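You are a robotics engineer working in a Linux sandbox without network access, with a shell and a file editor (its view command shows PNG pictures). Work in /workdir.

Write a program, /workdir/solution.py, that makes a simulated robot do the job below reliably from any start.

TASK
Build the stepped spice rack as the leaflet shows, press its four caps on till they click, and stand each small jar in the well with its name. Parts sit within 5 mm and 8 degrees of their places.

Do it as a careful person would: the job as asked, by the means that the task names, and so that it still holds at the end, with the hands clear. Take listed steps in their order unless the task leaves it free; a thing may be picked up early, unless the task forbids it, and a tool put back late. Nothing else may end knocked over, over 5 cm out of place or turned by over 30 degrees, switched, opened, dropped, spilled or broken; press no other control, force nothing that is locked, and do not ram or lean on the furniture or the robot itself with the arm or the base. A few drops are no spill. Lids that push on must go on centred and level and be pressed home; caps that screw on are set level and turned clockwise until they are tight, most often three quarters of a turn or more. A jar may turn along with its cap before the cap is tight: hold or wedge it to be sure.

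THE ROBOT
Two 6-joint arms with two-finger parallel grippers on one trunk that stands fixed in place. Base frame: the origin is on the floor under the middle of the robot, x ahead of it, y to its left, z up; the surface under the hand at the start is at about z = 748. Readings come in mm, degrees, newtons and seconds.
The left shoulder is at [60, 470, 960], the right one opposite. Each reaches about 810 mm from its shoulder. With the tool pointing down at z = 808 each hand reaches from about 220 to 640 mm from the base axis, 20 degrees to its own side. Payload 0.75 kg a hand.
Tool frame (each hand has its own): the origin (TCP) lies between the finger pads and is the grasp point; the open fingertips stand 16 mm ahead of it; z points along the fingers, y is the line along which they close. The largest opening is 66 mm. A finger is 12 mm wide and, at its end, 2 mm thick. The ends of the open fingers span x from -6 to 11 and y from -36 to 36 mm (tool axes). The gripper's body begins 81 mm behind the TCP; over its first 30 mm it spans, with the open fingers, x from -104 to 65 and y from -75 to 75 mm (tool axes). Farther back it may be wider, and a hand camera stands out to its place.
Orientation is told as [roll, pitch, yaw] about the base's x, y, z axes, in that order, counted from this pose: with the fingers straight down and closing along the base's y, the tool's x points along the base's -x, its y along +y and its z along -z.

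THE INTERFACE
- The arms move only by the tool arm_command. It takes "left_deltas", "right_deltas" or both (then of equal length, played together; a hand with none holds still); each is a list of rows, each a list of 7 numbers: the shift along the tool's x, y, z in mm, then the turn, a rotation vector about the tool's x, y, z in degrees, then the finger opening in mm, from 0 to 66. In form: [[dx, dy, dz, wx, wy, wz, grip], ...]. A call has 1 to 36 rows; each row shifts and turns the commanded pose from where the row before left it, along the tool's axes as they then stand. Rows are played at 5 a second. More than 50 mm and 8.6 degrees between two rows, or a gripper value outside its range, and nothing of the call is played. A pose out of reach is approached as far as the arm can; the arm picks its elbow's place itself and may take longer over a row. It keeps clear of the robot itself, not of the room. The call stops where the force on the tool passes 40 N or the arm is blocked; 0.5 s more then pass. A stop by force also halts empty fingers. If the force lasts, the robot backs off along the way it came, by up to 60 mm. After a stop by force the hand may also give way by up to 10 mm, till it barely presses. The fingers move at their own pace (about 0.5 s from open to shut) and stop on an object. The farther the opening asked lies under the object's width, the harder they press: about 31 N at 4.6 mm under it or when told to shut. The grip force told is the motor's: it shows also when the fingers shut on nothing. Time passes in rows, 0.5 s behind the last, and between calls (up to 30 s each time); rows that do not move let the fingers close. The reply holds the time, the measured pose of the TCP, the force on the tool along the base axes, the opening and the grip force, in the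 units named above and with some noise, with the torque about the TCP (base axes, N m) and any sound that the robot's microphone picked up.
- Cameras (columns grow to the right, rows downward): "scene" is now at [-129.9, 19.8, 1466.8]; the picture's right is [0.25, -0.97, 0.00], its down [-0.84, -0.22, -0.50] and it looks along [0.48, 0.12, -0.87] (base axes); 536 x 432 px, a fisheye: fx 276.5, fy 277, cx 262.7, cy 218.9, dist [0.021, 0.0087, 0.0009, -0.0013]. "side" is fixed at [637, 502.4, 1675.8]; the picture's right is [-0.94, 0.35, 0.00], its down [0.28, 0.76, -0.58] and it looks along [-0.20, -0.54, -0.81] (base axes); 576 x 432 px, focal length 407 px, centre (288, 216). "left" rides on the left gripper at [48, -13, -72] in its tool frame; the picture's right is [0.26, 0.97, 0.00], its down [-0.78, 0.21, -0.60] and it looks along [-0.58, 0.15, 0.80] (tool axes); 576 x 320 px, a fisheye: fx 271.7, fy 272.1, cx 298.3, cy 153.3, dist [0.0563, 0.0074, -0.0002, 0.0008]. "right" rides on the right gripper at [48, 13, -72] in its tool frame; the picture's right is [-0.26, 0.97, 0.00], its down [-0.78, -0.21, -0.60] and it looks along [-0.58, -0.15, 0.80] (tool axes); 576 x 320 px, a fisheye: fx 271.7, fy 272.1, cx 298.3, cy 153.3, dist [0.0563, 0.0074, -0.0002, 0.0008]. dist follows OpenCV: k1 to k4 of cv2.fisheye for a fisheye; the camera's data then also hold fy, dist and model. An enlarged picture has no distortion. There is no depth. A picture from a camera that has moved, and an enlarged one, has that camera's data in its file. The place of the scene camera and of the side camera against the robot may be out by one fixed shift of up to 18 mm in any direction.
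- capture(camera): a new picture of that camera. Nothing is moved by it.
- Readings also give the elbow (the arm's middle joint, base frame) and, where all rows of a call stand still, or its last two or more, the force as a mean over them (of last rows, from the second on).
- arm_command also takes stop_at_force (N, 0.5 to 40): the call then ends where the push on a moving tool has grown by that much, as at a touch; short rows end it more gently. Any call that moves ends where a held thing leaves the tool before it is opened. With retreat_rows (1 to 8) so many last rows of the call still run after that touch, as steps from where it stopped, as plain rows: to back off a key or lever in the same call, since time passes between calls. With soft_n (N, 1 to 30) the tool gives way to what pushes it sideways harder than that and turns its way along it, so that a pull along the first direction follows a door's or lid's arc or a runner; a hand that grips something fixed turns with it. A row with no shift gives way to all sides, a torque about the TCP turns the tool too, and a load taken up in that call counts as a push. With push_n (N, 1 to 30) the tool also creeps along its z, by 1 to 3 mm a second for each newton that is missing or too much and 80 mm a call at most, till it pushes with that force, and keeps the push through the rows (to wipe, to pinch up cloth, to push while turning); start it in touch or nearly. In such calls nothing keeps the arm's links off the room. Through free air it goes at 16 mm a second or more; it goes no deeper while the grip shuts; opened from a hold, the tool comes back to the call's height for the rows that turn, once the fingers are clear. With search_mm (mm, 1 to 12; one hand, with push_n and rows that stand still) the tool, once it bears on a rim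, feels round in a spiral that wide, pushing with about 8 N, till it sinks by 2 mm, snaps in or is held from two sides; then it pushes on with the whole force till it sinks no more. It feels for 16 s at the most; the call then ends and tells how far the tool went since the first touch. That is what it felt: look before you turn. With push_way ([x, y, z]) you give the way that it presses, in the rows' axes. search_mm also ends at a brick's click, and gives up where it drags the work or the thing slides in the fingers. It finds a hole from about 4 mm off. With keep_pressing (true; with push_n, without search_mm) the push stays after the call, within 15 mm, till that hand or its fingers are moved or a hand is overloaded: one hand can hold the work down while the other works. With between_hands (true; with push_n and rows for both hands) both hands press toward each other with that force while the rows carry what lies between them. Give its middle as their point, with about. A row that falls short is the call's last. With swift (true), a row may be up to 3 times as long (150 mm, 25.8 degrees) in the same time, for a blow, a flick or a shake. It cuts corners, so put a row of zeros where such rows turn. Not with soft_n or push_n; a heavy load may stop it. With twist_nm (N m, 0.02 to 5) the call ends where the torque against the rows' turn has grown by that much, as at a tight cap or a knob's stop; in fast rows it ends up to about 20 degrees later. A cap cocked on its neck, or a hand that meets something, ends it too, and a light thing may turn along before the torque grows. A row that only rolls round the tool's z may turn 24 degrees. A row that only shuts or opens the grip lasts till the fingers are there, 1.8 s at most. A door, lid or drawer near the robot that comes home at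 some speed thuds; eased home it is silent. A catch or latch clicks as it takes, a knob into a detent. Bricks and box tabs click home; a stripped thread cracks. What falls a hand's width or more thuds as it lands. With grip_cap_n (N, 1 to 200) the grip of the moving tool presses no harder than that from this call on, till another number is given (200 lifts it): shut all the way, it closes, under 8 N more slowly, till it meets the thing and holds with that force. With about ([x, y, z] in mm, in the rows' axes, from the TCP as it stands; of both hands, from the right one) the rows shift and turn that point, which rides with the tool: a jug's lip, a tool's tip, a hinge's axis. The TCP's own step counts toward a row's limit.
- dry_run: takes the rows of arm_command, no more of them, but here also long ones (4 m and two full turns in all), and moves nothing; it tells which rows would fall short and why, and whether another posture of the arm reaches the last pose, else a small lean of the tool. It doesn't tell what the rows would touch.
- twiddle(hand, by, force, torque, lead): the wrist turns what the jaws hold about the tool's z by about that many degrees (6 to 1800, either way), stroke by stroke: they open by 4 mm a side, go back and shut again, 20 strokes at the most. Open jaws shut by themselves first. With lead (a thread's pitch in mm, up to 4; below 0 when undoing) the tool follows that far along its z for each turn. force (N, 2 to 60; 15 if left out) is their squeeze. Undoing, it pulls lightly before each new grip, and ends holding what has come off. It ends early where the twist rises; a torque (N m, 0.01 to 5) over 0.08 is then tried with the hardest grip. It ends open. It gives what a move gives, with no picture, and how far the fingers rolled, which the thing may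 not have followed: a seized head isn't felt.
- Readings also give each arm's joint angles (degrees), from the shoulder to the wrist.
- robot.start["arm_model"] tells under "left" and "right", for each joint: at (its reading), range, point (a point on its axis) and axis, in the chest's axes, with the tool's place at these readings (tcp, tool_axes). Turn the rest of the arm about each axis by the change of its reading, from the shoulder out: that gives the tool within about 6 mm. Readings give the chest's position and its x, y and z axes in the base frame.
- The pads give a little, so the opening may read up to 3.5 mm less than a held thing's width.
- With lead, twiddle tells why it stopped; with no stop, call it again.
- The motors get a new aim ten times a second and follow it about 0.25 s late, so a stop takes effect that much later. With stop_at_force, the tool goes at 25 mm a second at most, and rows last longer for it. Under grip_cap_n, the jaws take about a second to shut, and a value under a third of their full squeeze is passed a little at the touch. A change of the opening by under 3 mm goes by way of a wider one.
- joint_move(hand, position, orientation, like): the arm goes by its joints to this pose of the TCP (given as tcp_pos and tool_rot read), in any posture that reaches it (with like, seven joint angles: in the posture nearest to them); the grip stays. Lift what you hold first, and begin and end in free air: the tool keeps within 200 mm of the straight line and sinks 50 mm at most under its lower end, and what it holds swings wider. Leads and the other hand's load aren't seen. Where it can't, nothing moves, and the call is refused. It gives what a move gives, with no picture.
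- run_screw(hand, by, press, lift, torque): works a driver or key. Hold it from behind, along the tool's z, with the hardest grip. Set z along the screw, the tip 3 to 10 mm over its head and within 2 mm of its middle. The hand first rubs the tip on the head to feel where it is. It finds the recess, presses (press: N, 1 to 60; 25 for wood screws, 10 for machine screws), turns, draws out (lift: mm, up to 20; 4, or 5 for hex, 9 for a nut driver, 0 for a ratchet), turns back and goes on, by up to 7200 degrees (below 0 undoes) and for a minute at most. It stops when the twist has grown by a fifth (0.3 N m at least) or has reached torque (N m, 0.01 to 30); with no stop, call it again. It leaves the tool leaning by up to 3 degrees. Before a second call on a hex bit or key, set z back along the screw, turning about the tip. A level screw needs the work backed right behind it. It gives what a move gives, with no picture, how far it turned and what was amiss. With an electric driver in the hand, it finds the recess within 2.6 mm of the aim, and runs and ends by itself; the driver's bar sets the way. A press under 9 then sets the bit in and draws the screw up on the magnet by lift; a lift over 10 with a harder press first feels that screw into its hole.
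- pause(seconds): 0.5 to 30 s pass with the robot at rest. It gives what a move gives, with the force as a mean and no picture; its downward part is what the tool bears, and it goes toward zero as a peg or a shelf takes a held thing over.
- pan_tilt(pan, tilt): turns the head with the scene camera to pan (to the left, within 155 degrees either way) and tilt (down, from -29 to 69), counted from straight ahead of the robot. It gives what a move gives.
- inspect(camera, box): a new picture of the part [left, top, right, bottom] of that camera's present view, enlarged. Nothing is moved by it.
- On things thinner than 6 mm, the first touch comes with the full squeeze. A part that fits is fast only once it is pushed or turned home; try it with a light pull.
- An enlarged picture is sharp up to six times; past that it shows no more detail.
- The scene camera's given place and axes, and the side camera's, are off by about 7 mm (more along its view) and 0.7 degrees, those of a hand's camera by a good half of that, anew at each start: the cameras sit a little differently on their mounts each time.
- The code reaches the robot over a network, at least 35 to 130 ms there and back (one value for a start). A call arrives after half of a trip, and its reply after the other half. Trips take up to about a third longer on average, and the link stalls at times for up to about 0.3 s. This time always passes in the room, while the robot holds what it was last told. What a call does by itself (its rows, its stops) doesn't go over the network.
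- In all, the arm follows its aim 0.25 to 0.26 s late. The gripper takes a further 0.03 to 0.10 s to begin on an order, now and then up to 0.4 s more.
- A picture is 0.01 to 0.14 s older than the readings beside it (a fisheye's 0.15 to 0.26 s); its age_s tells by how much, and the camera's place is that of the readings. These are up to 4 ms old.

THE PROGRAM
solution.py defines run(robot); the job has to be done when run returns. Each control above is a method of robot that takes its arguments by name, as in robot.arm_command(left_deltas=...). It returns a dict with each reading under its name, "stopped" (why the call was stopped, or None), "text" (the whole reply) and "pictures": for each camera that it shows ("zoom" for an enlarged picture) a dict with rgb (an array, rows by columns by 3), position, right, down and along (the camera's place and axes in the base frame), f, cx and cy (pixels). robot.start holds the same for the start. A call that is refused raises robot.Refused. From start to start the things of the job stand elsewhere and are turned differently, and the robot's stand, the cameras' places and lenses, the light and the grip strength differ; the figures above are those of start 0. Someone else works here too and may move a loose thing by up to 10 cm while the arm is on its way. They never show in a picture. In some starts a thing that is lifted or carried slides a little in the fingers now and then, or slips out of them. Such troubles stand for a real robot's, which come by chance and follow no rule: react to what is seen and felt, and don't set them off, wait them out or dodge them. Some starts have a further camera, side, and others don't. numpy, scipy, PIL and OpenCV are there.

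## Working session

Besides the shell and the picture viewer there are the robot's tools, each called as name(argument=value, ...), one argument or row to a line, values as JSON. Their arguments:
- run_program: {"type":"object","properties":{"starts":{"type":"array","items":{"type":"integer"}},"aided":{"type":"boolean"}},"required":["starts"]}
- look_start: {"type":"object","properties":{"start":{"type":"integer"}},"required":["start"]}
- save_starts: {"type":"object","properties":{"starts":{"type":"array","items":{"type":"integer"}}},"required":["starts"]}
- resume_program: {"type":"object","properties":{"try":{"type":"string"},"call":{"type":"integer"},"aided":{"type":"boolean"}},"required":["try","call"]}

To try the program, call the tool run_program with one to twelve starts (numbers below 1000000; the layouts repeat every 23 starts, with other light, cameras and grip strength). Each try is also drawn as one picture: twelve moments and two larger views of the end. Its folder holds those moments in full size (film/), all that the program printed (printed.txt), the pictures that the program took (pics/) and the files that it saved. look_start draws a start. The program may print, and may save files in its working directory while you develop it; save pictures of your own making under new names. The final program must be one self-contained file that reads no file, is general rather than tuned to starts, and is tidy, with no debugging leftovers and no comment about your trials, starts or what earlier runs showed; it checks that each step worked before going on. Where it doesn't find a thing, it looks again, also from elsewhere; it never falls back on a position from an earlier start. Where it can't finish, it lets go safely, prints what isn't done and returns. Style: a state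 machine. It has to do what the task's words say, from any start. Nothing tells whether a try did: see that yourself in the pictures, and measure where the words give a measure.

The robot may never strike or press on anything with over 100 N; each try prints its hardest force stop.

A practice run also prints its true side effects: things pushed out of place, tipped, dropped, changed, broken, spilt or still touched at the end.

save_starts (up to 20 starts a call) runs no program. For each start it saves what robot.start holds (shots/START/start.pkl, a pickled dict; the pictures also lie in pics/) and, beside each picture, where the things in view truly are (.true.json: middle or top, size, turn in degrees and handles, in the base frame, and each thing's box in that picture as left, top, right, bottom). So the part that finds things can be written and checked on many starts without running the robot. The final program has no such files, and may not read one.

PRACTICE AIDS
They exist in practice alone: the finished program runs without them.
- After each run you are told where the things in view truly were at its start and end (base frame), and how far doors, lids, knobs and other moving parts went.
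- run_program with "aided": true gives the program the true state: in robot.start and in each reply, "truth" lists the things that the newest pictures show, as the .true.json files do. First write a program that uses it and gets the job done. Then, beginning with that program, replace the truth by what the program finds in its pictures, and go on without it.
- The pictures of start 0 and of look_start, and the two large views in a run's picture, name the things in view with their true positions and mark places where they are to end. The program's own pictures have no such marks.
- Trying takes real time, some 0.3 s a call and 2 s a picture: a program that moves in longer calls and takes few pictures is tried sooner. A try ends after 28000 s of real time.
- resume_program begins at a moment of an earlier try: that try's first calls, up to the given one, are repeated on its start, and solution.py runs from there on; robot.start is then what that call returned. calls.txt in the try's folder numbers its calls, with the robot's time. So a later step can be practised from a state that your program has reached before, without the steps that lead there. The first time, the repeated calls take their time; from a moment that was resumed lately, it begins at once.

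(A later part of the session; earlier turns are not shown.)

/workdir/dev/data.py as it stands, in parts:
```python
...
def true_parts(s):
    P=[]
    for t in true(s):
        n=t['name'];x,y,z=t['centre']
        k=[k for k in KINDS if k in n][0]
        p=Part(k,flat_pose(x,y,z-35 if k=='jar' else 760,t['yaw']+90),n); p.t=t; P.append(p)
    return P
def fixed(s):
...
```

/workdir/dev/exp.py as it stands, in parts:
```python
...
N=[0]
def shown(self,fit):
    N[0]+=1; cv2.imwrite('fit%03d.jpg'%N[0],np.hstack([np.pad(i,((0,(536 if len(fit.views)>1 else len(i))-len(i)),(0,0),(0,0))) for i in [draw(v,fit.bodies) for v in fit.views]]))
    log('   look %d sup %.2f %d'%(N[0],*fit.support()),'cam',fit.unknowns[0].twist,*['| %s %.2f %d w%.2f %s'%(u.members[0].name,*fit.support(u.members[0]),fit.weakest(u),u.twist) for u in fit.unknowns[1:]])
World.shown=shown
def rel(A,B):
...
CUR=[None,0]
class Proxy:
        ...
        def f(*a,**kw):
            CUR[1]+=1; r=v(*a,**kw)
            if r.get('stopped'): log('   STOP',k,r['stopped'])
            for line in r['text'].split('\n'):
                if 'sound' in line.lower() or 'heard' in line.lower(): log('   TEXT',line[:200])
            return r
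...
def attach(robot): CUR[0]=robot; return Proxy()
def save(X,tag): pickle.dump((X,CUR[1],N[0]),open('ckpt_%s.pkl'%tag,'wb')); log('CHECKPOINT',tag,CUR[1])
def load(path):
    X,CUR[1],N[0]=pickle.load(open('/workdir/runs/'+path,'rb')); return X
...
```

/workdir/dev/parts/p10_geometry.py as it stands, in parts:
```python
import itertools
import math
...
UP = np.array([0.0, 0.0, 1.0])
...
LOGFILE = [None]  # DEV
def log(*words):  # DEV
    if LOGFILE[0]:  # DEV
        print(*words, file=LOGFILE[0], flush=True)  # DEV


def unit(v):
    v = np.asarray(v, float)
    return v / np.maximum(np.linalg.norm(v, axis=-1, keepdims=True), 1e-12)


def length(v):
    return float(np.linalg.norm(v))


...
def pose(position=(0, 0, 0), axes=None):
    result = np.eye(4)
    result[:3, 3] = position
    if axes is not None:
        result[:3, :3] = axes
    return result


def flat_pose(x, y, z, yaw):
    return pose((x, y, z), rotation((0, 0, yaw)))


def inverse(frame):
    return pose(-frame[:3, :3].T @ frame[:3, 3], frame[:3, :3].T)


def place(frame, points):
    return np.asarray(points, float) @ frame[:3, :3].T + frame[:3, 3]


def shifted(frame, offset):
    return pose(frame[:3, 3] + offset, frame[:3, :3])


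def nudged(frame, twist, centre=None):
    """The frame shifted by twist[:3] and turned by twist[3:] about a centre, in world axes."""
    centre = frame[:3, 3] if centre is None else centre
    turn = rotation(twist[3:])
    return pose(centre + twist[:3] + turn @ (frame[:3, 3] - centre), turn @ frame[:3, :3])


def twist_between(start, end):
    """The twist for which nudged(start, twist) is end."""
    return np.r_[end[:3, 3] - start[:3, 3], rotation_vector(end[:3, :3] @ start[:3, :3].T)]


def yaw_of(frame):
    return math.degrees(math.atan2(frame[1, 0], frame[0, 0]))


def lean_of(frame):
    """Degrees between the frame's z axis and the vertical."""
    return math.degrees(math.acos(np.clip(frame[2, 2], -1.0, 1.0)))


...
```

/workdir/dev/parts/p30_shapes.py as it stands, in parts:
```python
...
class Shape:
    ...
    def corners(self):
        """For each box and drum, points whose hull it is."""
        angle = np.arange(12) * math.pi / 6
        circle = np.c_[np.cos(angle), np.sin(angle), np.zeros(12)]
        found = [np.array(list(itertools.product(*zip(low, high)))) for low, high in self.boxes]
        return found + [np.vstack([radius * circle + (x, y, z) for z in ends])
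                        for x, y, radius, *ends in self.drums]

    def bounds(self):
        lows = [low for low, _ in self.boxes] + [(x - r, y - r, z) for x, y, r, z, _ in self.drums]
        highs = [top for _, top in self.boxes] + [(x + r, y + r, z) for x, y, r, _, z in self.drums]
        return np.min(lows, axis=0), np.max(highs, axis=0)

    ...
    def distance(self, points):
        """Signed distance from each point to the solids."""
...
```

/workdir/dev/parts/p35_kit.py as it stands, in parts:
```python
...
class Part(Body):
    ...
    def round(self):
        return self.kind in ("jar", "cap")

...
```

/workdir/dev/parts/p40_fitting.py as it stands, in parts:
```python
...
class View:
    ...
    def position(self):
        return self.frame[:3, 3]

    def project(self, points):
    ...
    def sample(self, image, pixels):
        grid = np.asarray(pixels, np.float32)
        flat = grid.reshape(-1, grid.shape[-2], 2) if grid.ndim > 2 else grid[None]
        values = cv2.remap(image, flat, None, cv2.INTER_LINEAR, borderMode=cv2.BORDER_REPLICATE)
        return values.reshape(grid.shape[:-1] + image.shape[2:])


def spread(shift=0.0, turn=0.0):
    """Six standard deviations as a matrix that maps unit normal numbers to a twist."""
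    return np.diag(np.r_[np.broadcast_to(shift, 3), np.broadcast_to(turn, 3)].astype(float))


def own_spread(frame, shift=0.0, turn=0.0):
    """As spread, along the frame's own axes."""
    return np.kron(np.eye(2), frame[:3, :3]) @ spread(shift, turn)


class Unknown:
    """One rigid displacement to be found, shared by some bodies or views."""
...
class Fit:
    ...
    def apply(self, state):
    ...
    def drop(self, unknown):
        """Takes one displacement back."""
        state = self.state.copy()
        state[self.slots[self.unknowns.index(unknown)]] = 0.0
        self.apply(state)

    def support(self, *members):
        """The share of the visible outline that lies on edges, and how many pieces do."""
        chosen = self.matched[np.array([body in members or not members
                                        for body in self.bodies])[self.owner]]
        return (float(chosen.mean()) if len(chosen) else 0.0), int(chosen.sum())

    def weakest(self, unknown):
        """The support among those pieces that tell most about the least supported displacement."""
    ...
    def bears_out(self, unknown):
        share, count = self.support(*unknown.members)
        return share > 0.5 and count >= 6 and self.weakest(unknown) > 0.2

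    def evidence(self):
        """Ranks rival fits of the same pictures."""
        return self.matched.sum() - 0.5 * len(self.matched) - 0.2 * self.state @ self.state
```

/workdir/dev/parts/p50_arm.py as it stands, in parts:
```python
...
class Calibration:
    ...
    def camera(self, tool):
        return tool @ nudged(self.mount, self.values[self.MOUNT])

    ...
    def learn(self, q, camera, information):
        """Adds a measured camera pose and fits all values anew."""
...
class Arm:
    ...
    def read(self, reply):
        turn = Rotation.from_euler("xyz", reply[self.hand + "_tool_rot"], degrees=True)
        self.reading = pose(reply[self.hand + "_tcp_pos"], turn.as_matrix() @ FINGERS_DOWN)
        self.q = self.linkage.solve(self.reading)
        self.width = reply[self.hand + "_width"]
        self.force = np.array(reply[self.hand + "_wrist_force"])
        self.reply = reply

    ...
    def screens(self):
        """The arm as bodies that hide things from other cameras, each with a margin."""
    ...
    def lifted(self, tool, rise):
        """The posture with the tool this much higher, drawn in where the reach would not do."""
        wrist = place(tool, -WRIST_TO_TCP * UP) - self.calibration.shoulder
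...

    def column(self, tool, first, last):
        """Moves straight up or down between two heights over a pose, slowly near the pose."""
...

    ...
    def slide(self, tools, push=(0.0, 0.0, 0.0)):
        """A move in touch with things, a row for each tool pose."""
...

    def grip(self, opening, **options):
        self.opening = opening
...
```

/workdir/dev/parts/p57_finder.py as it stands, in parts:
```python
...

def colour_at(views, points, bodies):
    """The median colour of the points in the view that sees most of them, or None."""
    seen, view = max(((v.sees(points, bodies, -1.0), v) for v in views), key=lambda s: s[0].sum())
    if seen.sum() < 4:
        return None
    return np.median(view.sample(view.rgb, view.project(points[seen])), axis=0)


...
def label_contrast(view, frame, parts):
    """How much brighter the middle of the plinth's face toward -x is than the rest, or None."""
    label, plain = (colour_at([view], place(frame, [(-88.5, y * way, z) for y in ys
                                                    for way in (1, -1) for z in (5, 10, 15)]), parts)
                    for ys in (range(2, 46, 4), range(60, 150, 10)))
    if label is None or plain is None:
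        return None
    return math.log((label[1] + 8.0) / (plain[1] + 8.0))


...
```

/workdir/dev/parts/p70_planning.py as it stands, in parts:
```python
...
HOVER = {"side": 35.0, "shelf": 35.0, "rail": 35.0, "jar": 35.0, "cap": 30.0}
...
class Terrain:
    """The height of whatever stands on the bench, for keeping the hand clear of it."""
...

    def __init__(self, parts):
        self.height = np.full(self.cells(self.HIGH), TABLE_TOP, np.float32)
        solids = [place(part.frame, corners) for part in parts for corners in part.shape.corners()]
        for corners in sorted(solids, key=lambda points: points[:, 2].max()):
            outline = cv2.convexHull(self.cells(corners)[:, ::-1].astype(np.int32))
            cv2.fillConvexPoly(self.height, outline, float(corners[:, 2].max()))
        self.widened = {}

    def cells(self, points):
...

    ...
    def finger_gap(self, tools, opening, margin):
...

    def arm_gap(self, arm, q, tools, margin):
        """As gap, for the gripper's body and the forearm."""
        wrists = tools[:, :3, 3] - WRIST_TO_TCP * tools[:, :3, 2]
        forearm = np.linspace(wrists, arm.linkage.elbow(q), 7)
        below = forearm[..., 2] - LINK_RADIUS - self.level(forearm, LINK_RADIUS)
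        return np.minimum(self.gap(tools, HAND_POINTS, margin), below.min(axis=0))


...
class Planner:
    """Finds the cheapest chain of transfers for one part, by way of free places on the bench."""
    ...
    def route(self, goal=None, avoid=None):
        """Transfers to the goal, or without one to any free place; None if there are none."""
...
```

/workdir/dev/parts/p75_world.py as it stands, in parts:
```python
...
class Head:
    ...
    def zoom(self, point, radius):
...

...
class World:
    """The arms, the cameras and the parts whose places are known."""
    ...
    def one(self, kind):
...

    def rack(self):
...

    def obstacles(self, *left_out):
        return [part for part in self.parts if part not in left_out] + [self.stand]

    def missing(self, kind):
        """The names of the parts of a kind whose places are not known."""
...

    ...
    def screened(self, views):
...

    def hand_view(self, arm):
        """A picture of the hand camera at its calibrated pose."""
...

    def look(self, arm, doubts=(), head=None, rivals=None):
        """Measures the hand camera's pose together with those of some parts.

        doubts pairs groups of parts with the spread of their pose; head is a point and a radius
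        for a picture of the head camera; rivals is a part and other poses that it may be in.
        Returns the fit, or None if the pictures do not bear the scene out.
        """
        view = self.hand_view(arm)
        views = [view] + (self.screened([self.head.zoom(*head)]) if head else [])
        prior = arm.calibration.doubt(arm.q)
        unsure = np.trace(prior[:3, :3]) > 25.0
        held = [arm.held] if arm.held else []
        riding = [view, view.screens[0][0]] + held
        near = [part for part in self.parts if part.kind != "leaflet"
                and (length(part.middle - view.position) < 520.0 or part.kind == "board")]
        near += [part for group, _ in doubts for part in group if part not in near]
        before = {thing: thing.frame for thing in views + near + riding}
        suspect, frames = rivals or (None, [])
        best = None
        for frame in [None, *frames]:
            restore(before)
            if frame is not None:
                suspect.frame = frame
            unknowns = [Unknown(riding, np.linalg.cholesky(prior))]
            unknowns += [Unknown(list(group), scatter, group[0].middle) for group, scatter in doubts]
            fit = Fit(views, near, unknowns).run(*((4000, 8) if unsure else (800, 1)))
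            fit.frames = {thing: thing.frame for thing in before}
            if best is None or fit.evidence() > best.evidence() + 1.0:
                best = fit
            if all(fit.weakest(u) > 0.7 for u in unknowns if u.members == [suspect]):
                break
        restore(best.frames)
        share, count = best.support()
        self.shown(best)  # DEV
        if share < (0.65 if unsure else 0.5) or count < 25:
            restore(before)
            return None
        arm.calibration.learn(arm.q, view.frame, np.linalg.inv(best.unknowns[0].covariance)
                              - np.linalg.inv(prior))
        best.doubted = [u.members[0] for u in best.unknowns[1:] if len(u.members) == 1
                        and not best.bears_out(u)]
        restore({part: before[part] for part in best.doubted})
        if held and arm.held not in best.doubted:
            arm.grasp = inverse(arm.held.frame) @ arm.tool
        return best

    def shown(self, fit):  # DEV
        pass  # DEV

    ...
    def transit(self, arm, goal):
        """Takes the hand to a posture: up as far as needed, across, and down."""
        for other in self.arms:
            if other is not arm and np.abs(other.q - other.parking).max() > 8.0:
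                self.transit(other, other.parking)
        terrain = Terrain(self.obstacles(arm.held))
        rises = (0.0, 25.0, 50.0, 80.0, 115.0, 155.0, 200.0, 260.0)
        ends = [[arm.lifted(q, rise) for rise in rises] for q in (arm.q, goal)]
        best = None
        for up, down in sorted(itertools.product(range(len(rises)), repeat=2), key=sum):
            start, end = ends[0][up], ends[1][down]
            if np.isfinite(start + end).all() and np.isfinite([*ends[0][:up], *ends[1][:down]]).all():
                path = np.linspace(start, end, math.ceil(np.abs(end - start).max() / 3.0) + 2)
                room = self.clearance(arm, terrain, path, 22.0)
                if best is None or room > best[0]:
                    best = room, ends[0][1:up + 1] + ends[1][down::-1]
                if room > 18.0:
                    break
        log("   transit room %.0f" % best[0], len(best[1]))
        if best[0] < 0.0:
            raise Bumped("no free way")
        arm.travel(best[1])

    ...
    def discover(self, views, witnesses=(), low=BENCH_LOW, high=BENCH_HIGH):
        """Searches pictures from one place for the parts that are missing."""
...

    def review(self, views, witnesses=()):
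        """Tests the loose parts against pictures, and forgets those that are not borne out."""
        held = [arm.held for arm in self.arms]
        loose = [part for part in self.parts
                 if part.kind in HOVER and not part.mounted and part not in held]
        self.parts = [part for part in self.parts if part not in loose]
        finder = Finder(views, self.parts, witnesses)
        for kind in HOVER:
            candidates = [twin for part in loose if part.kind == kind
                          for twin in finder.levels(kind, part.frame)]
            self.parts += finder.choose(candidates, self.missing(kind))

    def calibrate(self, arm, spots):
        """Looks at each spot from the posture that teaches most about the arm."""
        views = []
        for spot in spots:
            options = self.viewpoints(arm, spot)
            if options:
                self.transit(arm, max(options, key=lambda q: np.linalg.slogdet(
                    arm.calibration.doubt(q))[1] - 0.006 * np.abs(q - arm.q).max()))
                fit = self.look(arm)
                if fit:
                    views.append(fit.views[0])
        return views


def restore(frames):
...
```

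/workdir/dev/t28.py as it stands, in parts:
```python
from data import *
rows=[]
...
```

```bash
cd /workdir; python3 - <<'E'
p='dev/parts/p75_world.py'; s=open(p).read()
old=s[s.index("    def look(self, arm"):s.index("    def shown(self")]
new='''    def look(self, arm, doubts=(), head=None, rivals=None):
        """Measures the hand camera's pose together with those of some parts.

        Each doubt is a group of parts, the spread of its pose and the centre of its turns; head is
        a point and a radius for a picture of the head camera; rivals is a part and other poses
        that it may be in. Returns the fit, or None if the pictures do not bear the scene out.
        """
        view = self.hand_view(arm)
        zooms = self.screened([self.head.zoom(*head)]) if head else []
        prior = arm.calibration.doubt(arm.q)
        unsure = np.trace(prior[:3, :3]) > 25.0
        riding = [view, view.screens[0][0]] + ([arm.held] if arm.held else [])
        near = [part for part in self.parts if part.kind != "leaflet"
                and (length(part.middle - view.position) < 520.0 or part.kind == "board")]
        near += [part for group, *_ in doubts for part in group if part not in near]
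        before = {thing: thing.frame for thing in riding + zooms + near}
        suspect, frames = rivals or (None, [])
        best = None
        for frame in [None, *frames]:
            restore(before if frame is None else {**before, suspect: frame})
            unknowns = [Unknown(*doubt) for doubt in doubts]
            lenses = [Unknown(riding, np.linalg.cholesky(prior))]
            lenses += [Unknown(zoom, spread(0.5)) for zoom in zooms]
            fit = Fit([view] + zooms, near, unknowns + lenses)
            fit.run(*((4000, 8) if unsure else (800, 1)))
            fit.doubted = [unknown.members for unknown in unknowns if not fit.bears_out(unknown)]
            if best is None or fit.evidence() > best.evidence() + 1.0:
                best = fit
            if all(fit.weakest(u) > 0.7 for u in unknowns if u.members == [suspect]):
                break
        restore(before)
        best.apply(best.state)
        share, count = best.support()
        self.shown(best)  # DEV
        if share < (0.65 if unsure else 0.5) or count < 25:
            restore(before)
            return None
        for unknown in best.unknowns:
            if unknown.members in best.doubted:
                best.drop(unknown)
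        covariance = best.unknowns[len(doubts)].covariance
        arm.calibration.learn(arm.q, view.frame, np.linalg.inv(covariance) - np.linalg.inv(prior))
        if arm.held and [arm.held] not in best.doubted:
            arm.grasp = inverse(arm.held.frame) @ arm.tool
        return best

    def refresh(self, view, parts):
        """Corrects loose parts by a calibrated view; forgets and returns those that have gone."""
        gone = []
        for part in parts:
            unknown = Unknown(*part.doubt((2.5, 2.5, 0.0), (0.0, 0.0, 1.5)))
            fit = Fit([view], [part], [unknown], self.parts).run(200)
            log("     near %s %.2f of %d" % (part.name, fit.support()[0], len(fit.matched)), unknown.twist[[0, 1, 5]])
            if not fit.bears_out(unknown):
                fit.drop(unknown)
                if len(fit.matched) > 20 and fit.support()[0] < 0.25:
                    gone.append(part)
        self.parts = [part for part in self.parts if part not in gone]
        return gone

'''
s=s.replace(old,new)
s=s.replace('''        terrain = Terrain(self.obstacles(arm.held))
        rises = (0.0, 25.0, 50.0, 80.0, 115.0, 155.0, 200.0, 260.0)
        ends = [[arm.lifted(q, rise) for rise in rises] for q in (arm.q, goal)]
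''','''        terrain = Terrain(self.obstacles(arm.held), floor=BOARD_TOP + JAR_HEIGHT - 10.0)
        rises = (0.0, 15.0, 35.0, 55.0, 80.0, 115.0, 155.0, 200.0, 260.0)
        ends = [[q] + [arm.lifted(arm.calibration.tool(q), rise) for rise in rises[1:]]
                for q in (arm.q, goal)]
''')
s=s.replace('''        log("   transit room %.0f" % best[0], len(best[1]))
''','''        if best[0] < 18: log("   transit room %.0f" % best[0], len(best[1]))  # DEV
''')
s=s.replace('''    def obstacles(self''','''    def loose(self):
        held = [arm.held for arm in self.arms]
        return [part for part in self.parts
                if part.kind in HOVER and not part.mounted and part not in held]

    def obstacles(self''')
s=s.replace('''        held = [arm.held for arm in self.arms]
        loose = [part for part in self.parts
                 if part.kind in HOVER and not part.mounted and part not in held]
        self.parts =''','''        loose = self.loose()
        self.parts =''')
s=s.replace('''    def calibrate(self, arm, spots):''','''    def sift(self, views, witnesses):
        """Searches the ground under each hand view for the parts that are missing."""
        for view in views:
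            ahead = view.frame[:3, 2]
            centre = view.position + ahead * (BOARD_TOP - view.position[2]) / ahead[2]
            self.discover([view], witnesses, centre[:2] - 200.0, centre[:2] + 200.0)

    def find_front(self, views):
        """Turns the plinth's frame so that its FRONT label faces -x; tells if that is sure."""
        plinth = self.one("plinth")
        turned = plinth.frame @ flat_pose(0, 0, 0, 180)
        votes = [way * (contrast - 0.3) for view in views
                 for way, frame in ((1, plinth.frame), (-1, turned))
                 if (contrast := label_contrast(view, frame, self.parts)) is not None]
        log("front", np.round(votes, 2))
        if sum(votes) < 0.0:
            plinth.frame = turned
        plinth.seated = np.eye(4)
        return abs(sum(votes)) > 0.15

    def calibrate(self, arm, spots):''')
open(p,'w').write(s)
p='dev/parts/p70_planning.py'; s=open(p).read()
s=s.replace('''    def __init__(self, parts):
        self.height = np.full(self.cells(self.HIGH), TABLE_TOP, np.float32)''','''    def __init__(self, parts, floor=TABLE_TOP):
        self.height = np.full(self.cells(self.HIGH), floor, np.float32)''')
s=s.replace("cv2.fillConvexPoly(self.height, outline, float(corners[:, 2].max()))","cv2.fillConvexPoly(self.height, outline, max(float(corners[:, 2].max()), floor))")
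s=s.replace('''    def arm_gap(self, arm''','''    def opening(self, tool, width):
        """The widest of a few openings around a width at which the fingers touch nothing."""
        for spare, margin in ((16.0, 4.0), (10.0, 2.0), (8.0, 0.0)):
            if self.finger_gap(tool[None], min(width + spare, FULL_OPENING), margin)[0] > -0.5:
                return min(width + spare, FULL_OPENING)
        return width + 5.0

    def arm_gap(self, arm''')
open(p,'w').write(s)
p='dev/exp.py'; s=open(p).read()
old=s[s.index("    log('   look %d sup"):s.index("World.shown=shown")]
new='''    f=lambda t:'('+' '.join('%.1f'%x for x in t).replace('-0.0','0').replace('0.0','0')+')'
    log('   look %d sup %.2f %d'%(N[0],*fit.support()),*['| cam '+f(u.twist) if isinstance(u.members[0],View) else '| %s %.2f %d w%.2f %s'%(u.members[0].name,*fit.support(*u.members),fit.weakest(u),f(u.twist)) for u in fit.unknowns if len(u.members)>1 or not isinstance(u.members[0],View)])
'''
s=s.replace(old,new)
open(p,'w').write(s)
E
cat > dev/parts/p80_seats.py <<'E'
# ----------------------------------------------------------------------------------------------
# The leaflet's steps, and the motions by which a part is worked into its place
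# ----------------------------------------------------------------------------------------------

FEET = {"side": ((75, 0, 0), (-75, 0, 0)), "shelf": ((0, SIDE_Y, 0), (0, -SIDE_Y, 0)),
        "rail": ((0, SIDE_Y, 0), (0, -SIDE_Y, 0)), "jar": ((0, 0, 0),), "cap": ((0, 0, 0),)}
ENTRY = {"side": GROOVE_DEPTH, "shelf": PEG_HEIGHT, "rail": 20.0, "jar": WELL_DEPTH,
         "cap": PEG_HEIGHT - SHELF_THICKNESS}
CARRIER = {"side": "plinth", "shelf": "side", "rail": "side", "cap": "side", "jar": "shelf"}


class Seat:
    """A part's place in the plinth's frame; its feet are the points at which it goes in."""

    def __init__(self, kind, name, position, words):
        self.kind, self.name, self.words = kind, name, words
        self.frame = pose(position)
        self.feet = place(self.frame, FEET[kind])
        self.part = None


def leaflet_seats():
    """All places, in the order in which the leaflet has them filled."""
    floor = PLINTH_HEIGHT - GROOVE_DEPTH
    ends = {"left": SIDE_Y, "right": -SIDE_Y}
    tiers = {"light shelf": LOW_PEG, "dark shelf": HIGH_PEG}
    seats = [Seat("side", "side", (0, y, floor), f"{end} side") for end, y in ends.items()]
    seats += [Seat("shelf", name, (x, 0, floor + z), name) for name, (x, z) in tiers.items()]
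    seats += [Seat("cap", "cap", (x, y, floor + z + SHELF_THICKNESS), f"{end} cap of the {name}")
              for name, (x, z) in tiers.items() for end, y in ends.items()]
    seats.append(Seat("rail", "rail", (RAIL_SEAT[0], 0, floor + RAIL_SEAT[1]), "rail"))
    for name, (x, z) in reversed(tiers.items()):
        height = floor + z + SHELF_THICKNESS - WELL_DEPTH
        seats += [Seat("jar", spice, (x, (well - 2) * WELL_PITCH, height), f"{spice} jar")
                  for well, spice in enumerate(reversed(WELLS[name]))]
    return seats


class Socket:
    """A seat as it stands now: it follows the measured poses of the parts that carry it."""

    def __init__(self, seat, rack, spin):
        self.seat, self.rack, self.spin = seat, rack, spin
        self.plinth = rack[0]
        self.entry = ENTRY[seat.kind]
        self.carriers = [min((part for part in rack if part.kind == CARRIER[seat.kind]),
                             key=lambda part: part.shape.distance(place(inverse(part.seated),
                                                                        [foot]))[0])
                         for foot in seat.feet]

    def anchors(self):
        """How far each opening is from where the plinth alone would have it."""
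        into = inverse(self.plinth.frame)
        return np.array([place(into @ part.frame @ inverse(part.seated), mouth) - mouth
                         for part, mouth in zip(self.carriers, self.seat.feet + self.entry * UP)])

    def frame(self, offsets):
        """The part's pose with each foot moved from its place by an offset in the rack's axes."""
        offsets = self.anchors() + offsets
        span = self.seat.feet[0] - self.seat.feet[-1]
        turn = np.degrees(np.cross(span, offsets[0] - offsets[-1]) / max(span @ span, 1.0))
        return (self.plinth.frame @ nudged(self.seat.frame, np.r_[offsets.mean(axis=0), turn])
                @ self.spin)

    def over(self, heights):
        return self.frame(np.multiply.outer(heights, UP))

    def miss(self, frame):
        """The offset of each foot of a part at this pose."""
        feet = place(inverse(self.plinth.frame) @ frame @ inverse(self.spin), FEET[self.seat.kind])
        return feet - self.seat.feet - self.anchors()

    def doubts(self):
        """Sets the mounted parts back to their seats, and tells how they may have shifted."""
        for part in self.rack:
            part.frame = self.plinth.frame @ part.seated
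        frame = self.plinth.frame
        return [(self.rack, own_spread(frame, (1.5, 1.5, 0.0), (0.0, 0.0, 0.4)), frame[:3, 3])] + [
            part.doubt((0.5, 0.4, 0.0), (0.6 * (part.kind == "side"), 0.0, 0.15), part.frame)
            for part in dict.fromkeys(self.carriers) if part is not self.plinth]

    def hover(self, first):
        """The feet's heights just before the first one touches."""
        return self.entry + 2.5 + 4.0 * (np.arange(len(self.seat.feet)) != first)

    def way_in(self, first):
        """Offsets of the feet, a row each: each foot in turn feels for its opening and sinks."""
        kind, count = self.seat.kind, len(self.seat.feet)
        along = unit(self.seat.feet[0] - self.seat.feet[-1]) if count > 1 else np.array([0, 1, 0])
        across = np.cross(UP, along)
        leading = (np.arange(count) == first)[:, None]
        rows = [np.multiply.outer(self.hover(first), UP)]

        def sink(heights, steps):
            rows.extend(np.linspace(rows[-1], np.multiply.outer(heights, UP), steps + 1)[1:])

        def sweep(way):
            rows.extend([rows[-1] + share * way for share in (0.5, 1, 0.3, -0.3, -1, -0.5, 0)])

        sink(self.hover(first) - 4.5, 3)
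        if kind != "cap":
            sweep(1.8 * across * leading)
        if kind in ("side", "rail", "jar"):
            sweep(1.8 * along)
        if count > 1:
            sink(self.entry - np.where(leading[:, 0], 5.0, 2.0), 3)
            sweep(2.5 * across * ~leading)
        if kind == "rail":
            sink(np.full(count, 8.0), 3)
            sweep(1.8 * across)
            sweep(1.8 * along)
        sink(np.zeros(count), math.ceil(rows[-1][:, 2].max() / 3.0))
        return rows[1:]
E
cat > dev/parts/p90_machine.py <<'E'
# ----------------------------------------------------------------------------------------------
# The state machine
# ----------------------------------------------------------------------------------------------

class Builder:
    """Each state does one piece of the work, checks it, and returns the state that follows."""

    LOOKOUTS = ((30, 60), (-60, 130), (-90, 20), (-70, 290), (80, 300), (-60, 450), (100, 450),
                (170, 300))

    def __init__(self, robot):
        self.world = World(robot)
        self.seats = leaflet_seats()
        self.seat = self.part = self.transfer = self.socket = None
        self.tries = collections.Counter()

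    def run(self, state):
        while state:
            self.checkpoint(state)  # DEV
            try:
                state = state()
            except Bumped as bump:
                log("  BUMPED", bump)
                state = self.recover

    def checkpoint(self, state):  # DEV
        pass  # DEV

    def again(self, what, limit):
        """Counts a try at something for the present seat; false once there have been too many."""
        self.tries[self.seat, what] += 1
        return self.tries[self.seat, what] <= limit

    @property
    def arm(self):
        return self.transfer.arm

    def head_box(self, part):
        """What the head camera is to see of a part too long for the hand camera."""
        return None if part.round else (part.middle, 0.62 * length(np.subtract(*part.shape.bounds())))

    def lookouts(self, arm):
        return place(self.world.one("board").frame, [(x, y * arm.side, 0) for x, y in self.LOOKOUTS])

    # Finding things

    def survey(self):
        """Finds the parts with the head camera, and calibrates both arms against them."""
        world = self.world
        tiles = world.survey()
        if tiles is None or world.missing("plinth"):
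            return self.survey if self.again("survey", 2) else self.finish
        views = [view for arm in world.arms for view in world.calibrate(arm, self.lookouts(arm))]
        world.review(tiles, views)
        world.sift(views, tiles + views)
        if not world.find_front(tiles + views):
            return self.survey if self.again("survey", 2) else self.finish
        log("missing", {k: world.missing(k) for k in STOCK if world.missing(k)})
        return self.choose

    def search(self):
        """Looks for missing parts with the head camera, then from over the bench."""
        world = self.world
        if not self.again("search", 4):
            return self.finish
        for arm in world.arms:
            world.transit(arm, arm.parking)
        tiles = world.screened(world.head.tiles())
        world.discover(tiles)
        for arm in world.arms:
            for spot in self.lookouts(arm):
                if self.seat.name not in world.missing(self.seat.kind):
                    return self.choose
                views = world.calibrate(arm, [spot])
                world.sift(views, views + tiles)
        return self.choose

    # Bringing a part

    def choose(self):
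        """Takes the next step of the leaflet and plans how a part gets there."""
        world = self.world
        self.seat = next((seat for seat in self.seats if seat.part is None), None)
        if self.seat is None:
            return self.finish
        goal = world.one("plinth").frame @ self.seat.frame
        parts = [part for part in world.loose() if part.name == self.seat.name]
        if not parts:
            return self.search
        routes = [(route, part) for part in parts
                  if (route := Planner(world.arms, part, world.obstacles(part)).route(goal))]
        if not routes or not self.again("fetch", 12):
            return self.finish
        route, self.part = min(routes, key=lambda entry: entry[0][0].cost)
        self.transfer = route[0]
        log("STEP", self.seat.words, "cost %.1f" % route[0].cost, [(t.arm.hand, *np.round(t.end[:2, 3]).tolist()) for t in route], "grasp", np.round(self.transfer.grasp.tool[:3, 3]), "tilt %.0f" % (180 - lean_of(route[-1].end @ route[-1].grasp.tool)))
        return self.fetch

    def fetch(self):
        """Goes to the part, makes sure that it is still there, and takes it."""
        world, arm, part, grasp = self.world, self.arm, self.part, self.transfer.grasp
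        part.frame = self.transfer.start
        tool = part.frame @ grasp.tool
        opening = Terrain(world.obstacles(part)).opening(tool, grasp.width)
        rises = np.arange(25.0, 120.0, 5.0)
        tools = np.array([shifted(tool, rise * UP) for rise in rises])
        rise = rises[np.argmax(Terrain([part]).finger_gap(tools, opening, 14.0) > 10.0)]
        arm.grip(opening)
        world.transit(arm, arm.lifted(tool, rise))
        slack = {"rail": (2.5, 6.0, 0.7), "shelf": (3.0, 3.0, 1.5)}.get(part.kind, (3.0, 3.0, 0.7))
        doubt = part.doubt(slack, (0.5, 3.0 * (part.kind == "shelf"), 1.5), part.frame)
        if part.round:
            doubt = part.doubt((3.0, 3.0, 0.7), (0.0, 0.0, 5.0))
        fit = world.look(arm, [doubt], self.head_box(part))
        if not fit or fit.doubted:
            return self.lose
        if world.refresh(fit.views[0], [other for other in world.loose() if other is not part
                                        and other.shape.distance(place(inverse(other.frame), tool[None, :3, 3]))[0] < 70.0]):
            return self.search
        if length(part.frame[:3, 3] - self.transfer.start[:3, 3]) > 6.0:
            return self.choose
        tool = part.frame @ grasp.tool
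        arm.column(tool, rise, 0.0)
        fit = world.look(arm, [part.doubt((1.0, 1.0, 0.3), (0.0, 0.0, 0.7))])
        offset = twist_between(np.eye(4), inverse(part.frame @ grasp.tool) @ arm.tool)
        log("  before closing", offset)
        if not fit or fit.doubted or length(offset[:3]) > 5.0:
            arm.column(tool, 0.0, rise)
            return self.lose
        arm.grip(0.0)
        log("  width", arm.width)
        if not -5.0 < arm.width - grasp.width < 2.5:
            arm.grip(opening)
            arm.column(tool, 0.0, rise)
            return self.lose
        arm.held = part
        arm.grasp = grasp.tool @ nudged(np.eye(4), offset * (1, 0, 1, 0, 1, 0))
        arm.column(arm.tool, 0.0, 30.0)
        return self.carry

    def lose(self):
        """The part is not where it was thought to be."""
        self.world.parts.remove(self.part)
        return self.search

    def weigh_up(self, doubts=(), rivals=(), wide=True):
        """Measures how the part sits in the fingers; false if that cannot be seen."""
        arm, part = self.arm, self.part
        part.frame = arm.load
        shift, turn = ((2.0, 0.7, 1.5), (1.0, 2.5, 1.0)) if wide else (0.3, (0.2, 0.3, 0.2))
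        slid = [shifted(part.frame, -depth * UP) for depth in (6.0, 12.0, 20.0)]
        fit = self.world.look(arm, [part.doubt(shift, turn, arm.tool @ pose(FINGERTIP)), *doubts],
                              self.head_box(part), (part, [*rivals, *slid]))
        return bool(fit) and not any(group in fit.doubted for group in ([part], self.world.rack()))

    def carry(self):
        """Takes the part to over its seat, or puts it down where it can be taken anew."""
        world, arm, end = self.world, self.arm, self.transfer.end
        rise = 25.0 + self.transfer.final * ENTRY[self.part.kind]
        world.transit(arm, arm.lifted(end @ arm.grasp, rise))
        if self.transfer.final:
            spin = inverse(world.one("plinth").frame @ self.seat.frame) @ end
            self.socket = Socket(self.seat, world.rack(), spin)
            return self.insert
        if not self.weigh_up():
            return self.recover
        arm.column(end @ arm.grasp, rise, -1.0)
        self.let_go()
        fit = world.look(arm, [self.part.doubt((2.0, 2.0, 0.5), (0.5, 0.5, 2.0))])
        return self.choose if fit and not fit.doubted else self.lose

    def let_go(self):
        arm, part = self.arm, self.part
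        tool = arm.tool
        arm.slide([tool])
        part.frame = arm.load
        arm.held = None
        arm.grip(Terrain(self.world.obstacles(part)).opening(tool, self.transfer.grasp.width))
        arm.column(tool, 0.0, 35.0)

    # Mounting it

    def insert(self):
        """Lines the part up over its seat by sight, and works it in."""
        arm, part, socket = self.arm, self.part, self.socket
        if not self.again("insert", 8) or not self.weigh_up(socket.doubts()):
            return self.recover
        first = int(np.argmin(place(inverse(arm.tool) @ part.frame @ inverse(socket.spin),
                                    FEET[part.kind])[:, 0]))
        for _ in range(4):
            arm.go(socket.over(socket.hover(first)) @ arm.grasp)
            if not self.weigh_up(socket.doubts(), wide=False):
                return self.recover
            miss = socket.miss(part.frame)
            log("  hover miss", (miss - np.multiply.outer(socket.hover(first), UP)).round(2).tolist())
            if np.abs(miss[first, :2]).max() < 0.6 and np.abs(miss[:, :2]).max() < 1.5:
                break
        way = [socket.frame(offsets) @ arm.grasp for offsets in socket.way_in(first)]
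        arm.slide(way + way[-1:], [0 * UP] * len(way) + [-3.0 * UP])
        log("  felt", socket.miss(arm.load).round(1).tolist())
        rivals = [socket.over(heights) for heights in
                  itertools.product((0.0, socket.entry), repeat=len(FEET[part.kind]))]
        if not self.weigh_up(socket.doubts(), rivals):
            return self.recover
        miss = socket.miss(part.frame)
        log("  IN?", miss.round(1).tolist())
        if part.kind == "cap" and miss[0, 2] < 7.0:
            return self.press
        if np.abs(miss).max() < 2.0:
            return self.release
        top = socket.entry + 8.0
        arm.slide([socket.frame(offsets) @ arm.grasp for offsets in
                   np.linspace(miss, miss * (1, 1, 0) + top * UP, 8)[1:]])
        return self.insert

    def press(self):
        arm, socket = self.arm, self.socket
        tool = socket.over([0.0]) @ arm.grasp
        for force in (6.0, 10.0, 14.0, 18.0, 22.0, 26.0):
            arm.slide([tool] * 2, -force * UP)
            log("  press", force, socket.miss(arm.load).round(1).tolist(), arm.force, arm.width, {k: v for k, v in arm.reply.items() if "sound" in k})
        arm.slide([tool] * 2)
        self.weigh_up(socket.doubts())
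        log("  PRESSED", socket.miss(self.part.frame).round(1).tolist())
        return self.release

    def release(self):
        """Lets go and sees whether the part stays in its place."""
        part, socket = self.part, self.socket
        self.let_go()
        part.frame = socket.over(0.0)
        rivals = [socket.over(heights) for heights in
                  itertools.product((0.0, socket.entry), repeat=len(FEET[part.kind]))]
        fit = self.world.look(self.arm, [part.doubt(1.0, 0.7), *socket.doubts()],
                              self.head_box(part), (part, rivals[1:]))
        if not fit or [part] in fit.doubted:
            return self.lose
        log("  STAYS", socket.miss(part.frame).round(1).tolist())
        if np.abs(socket.miss(part.frame)).max() < 2.5:
            self.seat.part, part.seated = part, self.seat.frame @ socket.spin
        return self.choose

    # Troubles, and the end

    def recover(self):
        return self.finish

    def finish(self):
        undone = [seat.words for seat in self.seats if seat.part is None]
        print("Not done: " + ", ".join(undone) if undone else "The rack is built and filled.")


def run(robot):
    builder = Builder(robot)
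    builder.run(builder.survey)
E
sed -i 's/^import itertools/import collections\nimport itertools/' dev/parts/p10_geometry.py
cat >> dev/exp.py <<'E'
CK=[0]
def checkpoint(self,state):
    t=self.world.arms[0].reply.get('time_s',0),self.world.arms[1].reply.get('time_s',0)
    if state.__name__ in ('choose','insert','recover','search'):
        save((self,state.__name__),str(CUR[1]),quiet=True)
    log('[%s call %d t %.0f cpu %.0f]'%(state.__name__,CUR[1],max(t),time.process_time()))
    if STOP[0] and STOP[0](self,state.__name__): raise SystemExit
STOP=[None]
Builder.checkpoint=checkpoint
def go(robot,ckpt=None,stop=None):
    robot=attach(robot); cv2.setNumThreads(1); STOP[0]=stop
    if ckpt:
        B,name=load(ckpt); B.tries.clear()
    else: B,name=Builder(robot),'survey'
    try: B.run(getattr(B,name))
    except SystemExit: pass
    except Exception:
        import traceback; log(traceback.format_exc()); print(traceback.format_exc()[-300:])
E
python3 - <<'E'
p='/workdir/dev/exp.py'; s=open(p).read()
s=s.replace("def save(X,tag): pickle.dump((X,CUR[1],N[0]),open('ckpt_%s.pkl'%tag,'wb')); log('CHECKPOINT',tag,CUR[1])","def save(X,tag,quiet=False): pickle.dump((X,CUR[1],N[0]),open('ckpt_%s.pkl'%tag,'wb'))")
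open(p,'w').write(s)
E
cat > solution.py <<'E'
import sys,os; sys.path.insert(0,'/workdir/dev')
os.environ['OMP_NUM_THREADS']='1'
from exp import go
def run(robot): go(robot)
E
cat > dev/t29.py <<'E'
from exp import *
from t26 import compare
W,tiles,views=pickle.load(open('/tmp/o4/ckpt_cal.pkl','rb'))[0]
for p in W.parts: p.seated=None
LOGFILE[0]=sys.stdout
W.review(tiles,views); W.sift(views,tiles+views); print(W.find_front(tiles+views))
B=Builder.__new__(Builder); B.world=W; B.seats=leaflet_seats(); B.tries=collections.Counter()
for seat in B.seats:
    t=time.time(); print(B.choose().__name__,round(time.time()-t,1))
    goal=W.one('plinth').frame@seat.frame; p=B.part
    so=Socket(seat,W.rack(),np.eye(4)); so.doubts(); w=so.way_in(0); assert np.abs(so.miss(so.frame(w[3]))-w[3]).max()<.05
    p.frame=goal; p.seated=seat.frame; seat.part=p
E
cd dev; python3 t29.py; df -h /workdir | tail -1
```

```text
front [ 0.24  0.3   0.39 -0.09 -0.35  0.3   0.24 -0.13 -0.18  0.21]
True
STEP left side cost 5.0 [('left', 483.0, 232.0)] grasp [20.  0. 58.] tilt 0
fetch 0.2
STEP right side cost 9.2 [('right', 481.0, -58.0)] grasp [-0.  0. 73.] tilt 10
fetch 0.1
STEP light shelf cost 5.1 [('left', 440.0, 87.0)] grasp [ 0. 16. 19.] tilt 0
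fetch 0.1
STEP dark shelf cost 5.7 [('left', 503.0, 87.0)] grasp [ 0. 44. 19.] tilt 0
fetch 0.1
STEP left cap of the light shelf cost 5.4 [('left', 440.0, 232.0)] grasp [ 4.  0. 22.] tilt 0
fetch 0.7
STEP right cap of the light shelf cost 5.4 [('right', 439.0, -58.0)] grasp [ 2.  0. 23.] tilt 10
fetch 0.3
STEP left cap of the dark shelf cost 12.3 [('right', 271.0, 3.0), ('left', 504.0, 232.0)] grasp [ 4.  0. 22.] tilt 0
fetch 0.4
STEP right cap of the dark shelf cost 5.7 [('right', 502.0, -58.0)] grasp [ 0.  0. 23.] tilt 20
fetch 0.1
STEP rail cost 6.5 [('left', 545.0, 87.0)] grasp [-0. 27. 23.] tilt 40
fetch 0.1
STEP rose jar cost 6.2 [('right', 503.0, -15.0)] grasp [-5.  0. 72.] tilt 50
fetch 0.1
STEP sumac jar cost 5.9 [('right', 503.0, 36.0)] grasp [-3.  0. 73.] tilt 40
fetch 0.1
STEP curry jar cost 10.1 [('right', 503.0, 87.0)] grasp [-5.  0. 72.] tilt 50
fetch 0.1
STEP poppy jar cost 5.2 [('left', 503.0, 138.0)] grasp [ 1.  0. 73.] tilt 20
fetch 0.1
STEP cinnamon jar cost 11.7 [('right', 346.0, 53.0), ('left', 503.0, 189.0)] grasp [ 1.  0. 73.] tilt 0
fetch 0.2
STEP pepper jar cost 5.2 [('right', 439.0, -15.0)] grasp [ 1.  0. 73.] tilt 20
fetch 0.1
STEP turmeric jar cost 5.4 [('right', 439.0, 36.0)] grasp [-1.  0. 73.] tilt 30
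fetch 0.1
STEP dill jar cost 12.7 [('right', 356.0, -57.0), ('left', 440.0, 87.0)] grasp [-5.  0. 72.] tilt 20
fetch 0.2
STEP paprika jar cost 9.2 [('left', 440.0, 138.0)] grasp [-5.  0. 72.] tilt 50
fetch 0.2
STEP salt jar cost 11.4 [('right', 296.0, -72.0), ('left', 440.0, 189.0)] grasp [ 4.  0. 72.] tilt 20
fetch 0.2
/dev/vda        252G  3.6G   78G   5% /
```

```bash
cd /workdir; python3 - <<'E'
p='dev/parts/p57_finder.py'; s=open(p).read()
s=s.replace('''    if label is None or plain is None:
        return None''','''    height = length(np.subtract(*view.project(place(frame, [(-88, 0, 0), (-88, 0, PLINTH_HEIGHT)]))))
    if label is None or plain is None or height < 10.0:
        return None''')
s=s.replace("return math.log((label[1] + 8.0) / (plain[1] + 8.0))","return math.log((label[1] + 2.0) / (plain[1] + 2.0))")
open(p,'w').write(s)
E
cd dev; cat > t30.py <<'E'
from data import *
for s in range(23):
    wide,V=fixed(s); P=true_parts(s); f=[p for p in P if p.kind=='plinth'][0].frame
    if abs(yaw_of(f))>90: f=f@flat_pose(0,0,0,180)
    print(s,[round(c,2) for v in V if (c:=label_contrast(v,f,P)) is not None],end='; ')
for S in (0,4,6,13):
    W,tiles,views=pickle.load(open('/tmp/o%d/ckpt_cal.pkl'%S,'rb'))[0]; f=W.one('plinth').frame
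    print(S,[[round(c,2) for v in views if (c:=label_contrast(v,g,W.parts)) is not None] for g in (f,f@flat_pose(0,0,0,180))])
E
sed -i 's/^from data/import exp\nfrom data/' t30.py; python3 t30.py
```

```text
0 [0.58, 0.59]; 1 [0.75, 0.78]; 2 [0.86, 0.85]; 3 [0.75, 0.75]; 4 [0.53, 0.63]; 5 [0.66, 0.71]; 6 [0.71, 0.83]; 7 [0.79, 0.89, 0.83, 0.88]; 8 [0.68, 0.75]; 9 [0.71, 0.69]; 10 [0.8, 0.91]; 11 [0.8, 0.73]; 12 [0.03, 0.08]; 13 [0.73, 0.76]; 14 [0.59, 0.64]; 15 [-0.12, -0.03]; 16 [0.74, 0.72]; 17 [0.81, 0.81]; 18 [0.57, 0.69]; 19 [0.74, 0.75]; 20 [0.54]; 21 [0.81, 0.8]; 22 [0.36, 0.38]; 0 [[], [0.19]]
4 [[-0.05, 0.13], [0.0]]
6 [[0.19], [0.01, 0.09]]
13 [[0.89, 0.91, -0.04], [0.08, 0.3, -0.03]]
```

```bash
cd /workdir; python3 - <<'E'
p='dev/parts/p57_finder.py'; s=open(p).read()
s=s.replace('''def colour_at(views, points, bodies):''','''def colour_at(views, points, bodies, percentile=50):''')
s=s.replace("return np.median(view.sample(view.rgb, view.project(points[seen])), axis=0)","return np.percentile(view.sample(view.rgb, view.project(points[seen])), percentile, axis=0)")
old=s[s.index("    label, plain = (colour_at"):s.index("    height = length(np.subtract(*view")]
new='''    middle, ends = (place(frame, [(-88.5, way * y, z) for y in ys for way in (1, -1)
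                                  for z in (4, 7, 10, 13, 16)])
                    for ys in (range(2, 46, 4), range(60, 150, 10)))
    label, plain = colour_at([view], middle, parts, 70), colour_at([view], ends, parts)
'''
s=s.replace(old,new)
open(p,'w').write(s)
p='dev/parts/p75_world.py'; s=open(p).read()
s=s.replace("way * (contrast - 0.3)","way * (contrast - 0.38)")
s=s.replace("return abs(sum(votes)) > 0.15","return abs(sum(votes)) > 0.1")
open(p,'w').write(s)
p='dev/parts/p90_machine.py'; s=open(p).read()
s=s.replace("if not world.find_front(tiles + views):","if not (world.find_front(tiles) or world.find_front(views)):")
open(p,'w').write(s)
E
cd dev; python3 t30.py
```

```text
0 [0.72, 0.74]; 1 [0.89, 0.92]; 2 [1.07, 1.02]; 3 [0.84, 0.82]; 4 [0.72, 0.74]; 5 [0.79, 0.83]; 6 [0.78, 0.88]; 7 [0.92, 0.93, 0.94, 0.91]; 8 [0.82, 0.87]; 9 [0.81, 0.81]; 10 [0.95, 1.0]; 11 [0.91, 0.92]; 12 [0.08, 0.09]; 13 [0.85, 0.87]; 14 [0.7, 0.77, 0.66, 0.74]; 15 [-0.02, 0.0]; 16 [0.86, 0.85]; 17 [0.89, 0.88]; 18 [0.75, 0.81]; 19 [0.86, 0.83]; 20 [0.71]; 21 [0.98, 0.92]; 22 [0.6, 0.57]; 0 [[], [0.11, 0.2]]
4 [[-0.04, 0.12], [0.07, -0.06]]
6 [[0.23], [0.02, 0.12]]
13 [[0.98, 0.93, -0.01], [0.14, 0.3, 0.0]]
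```

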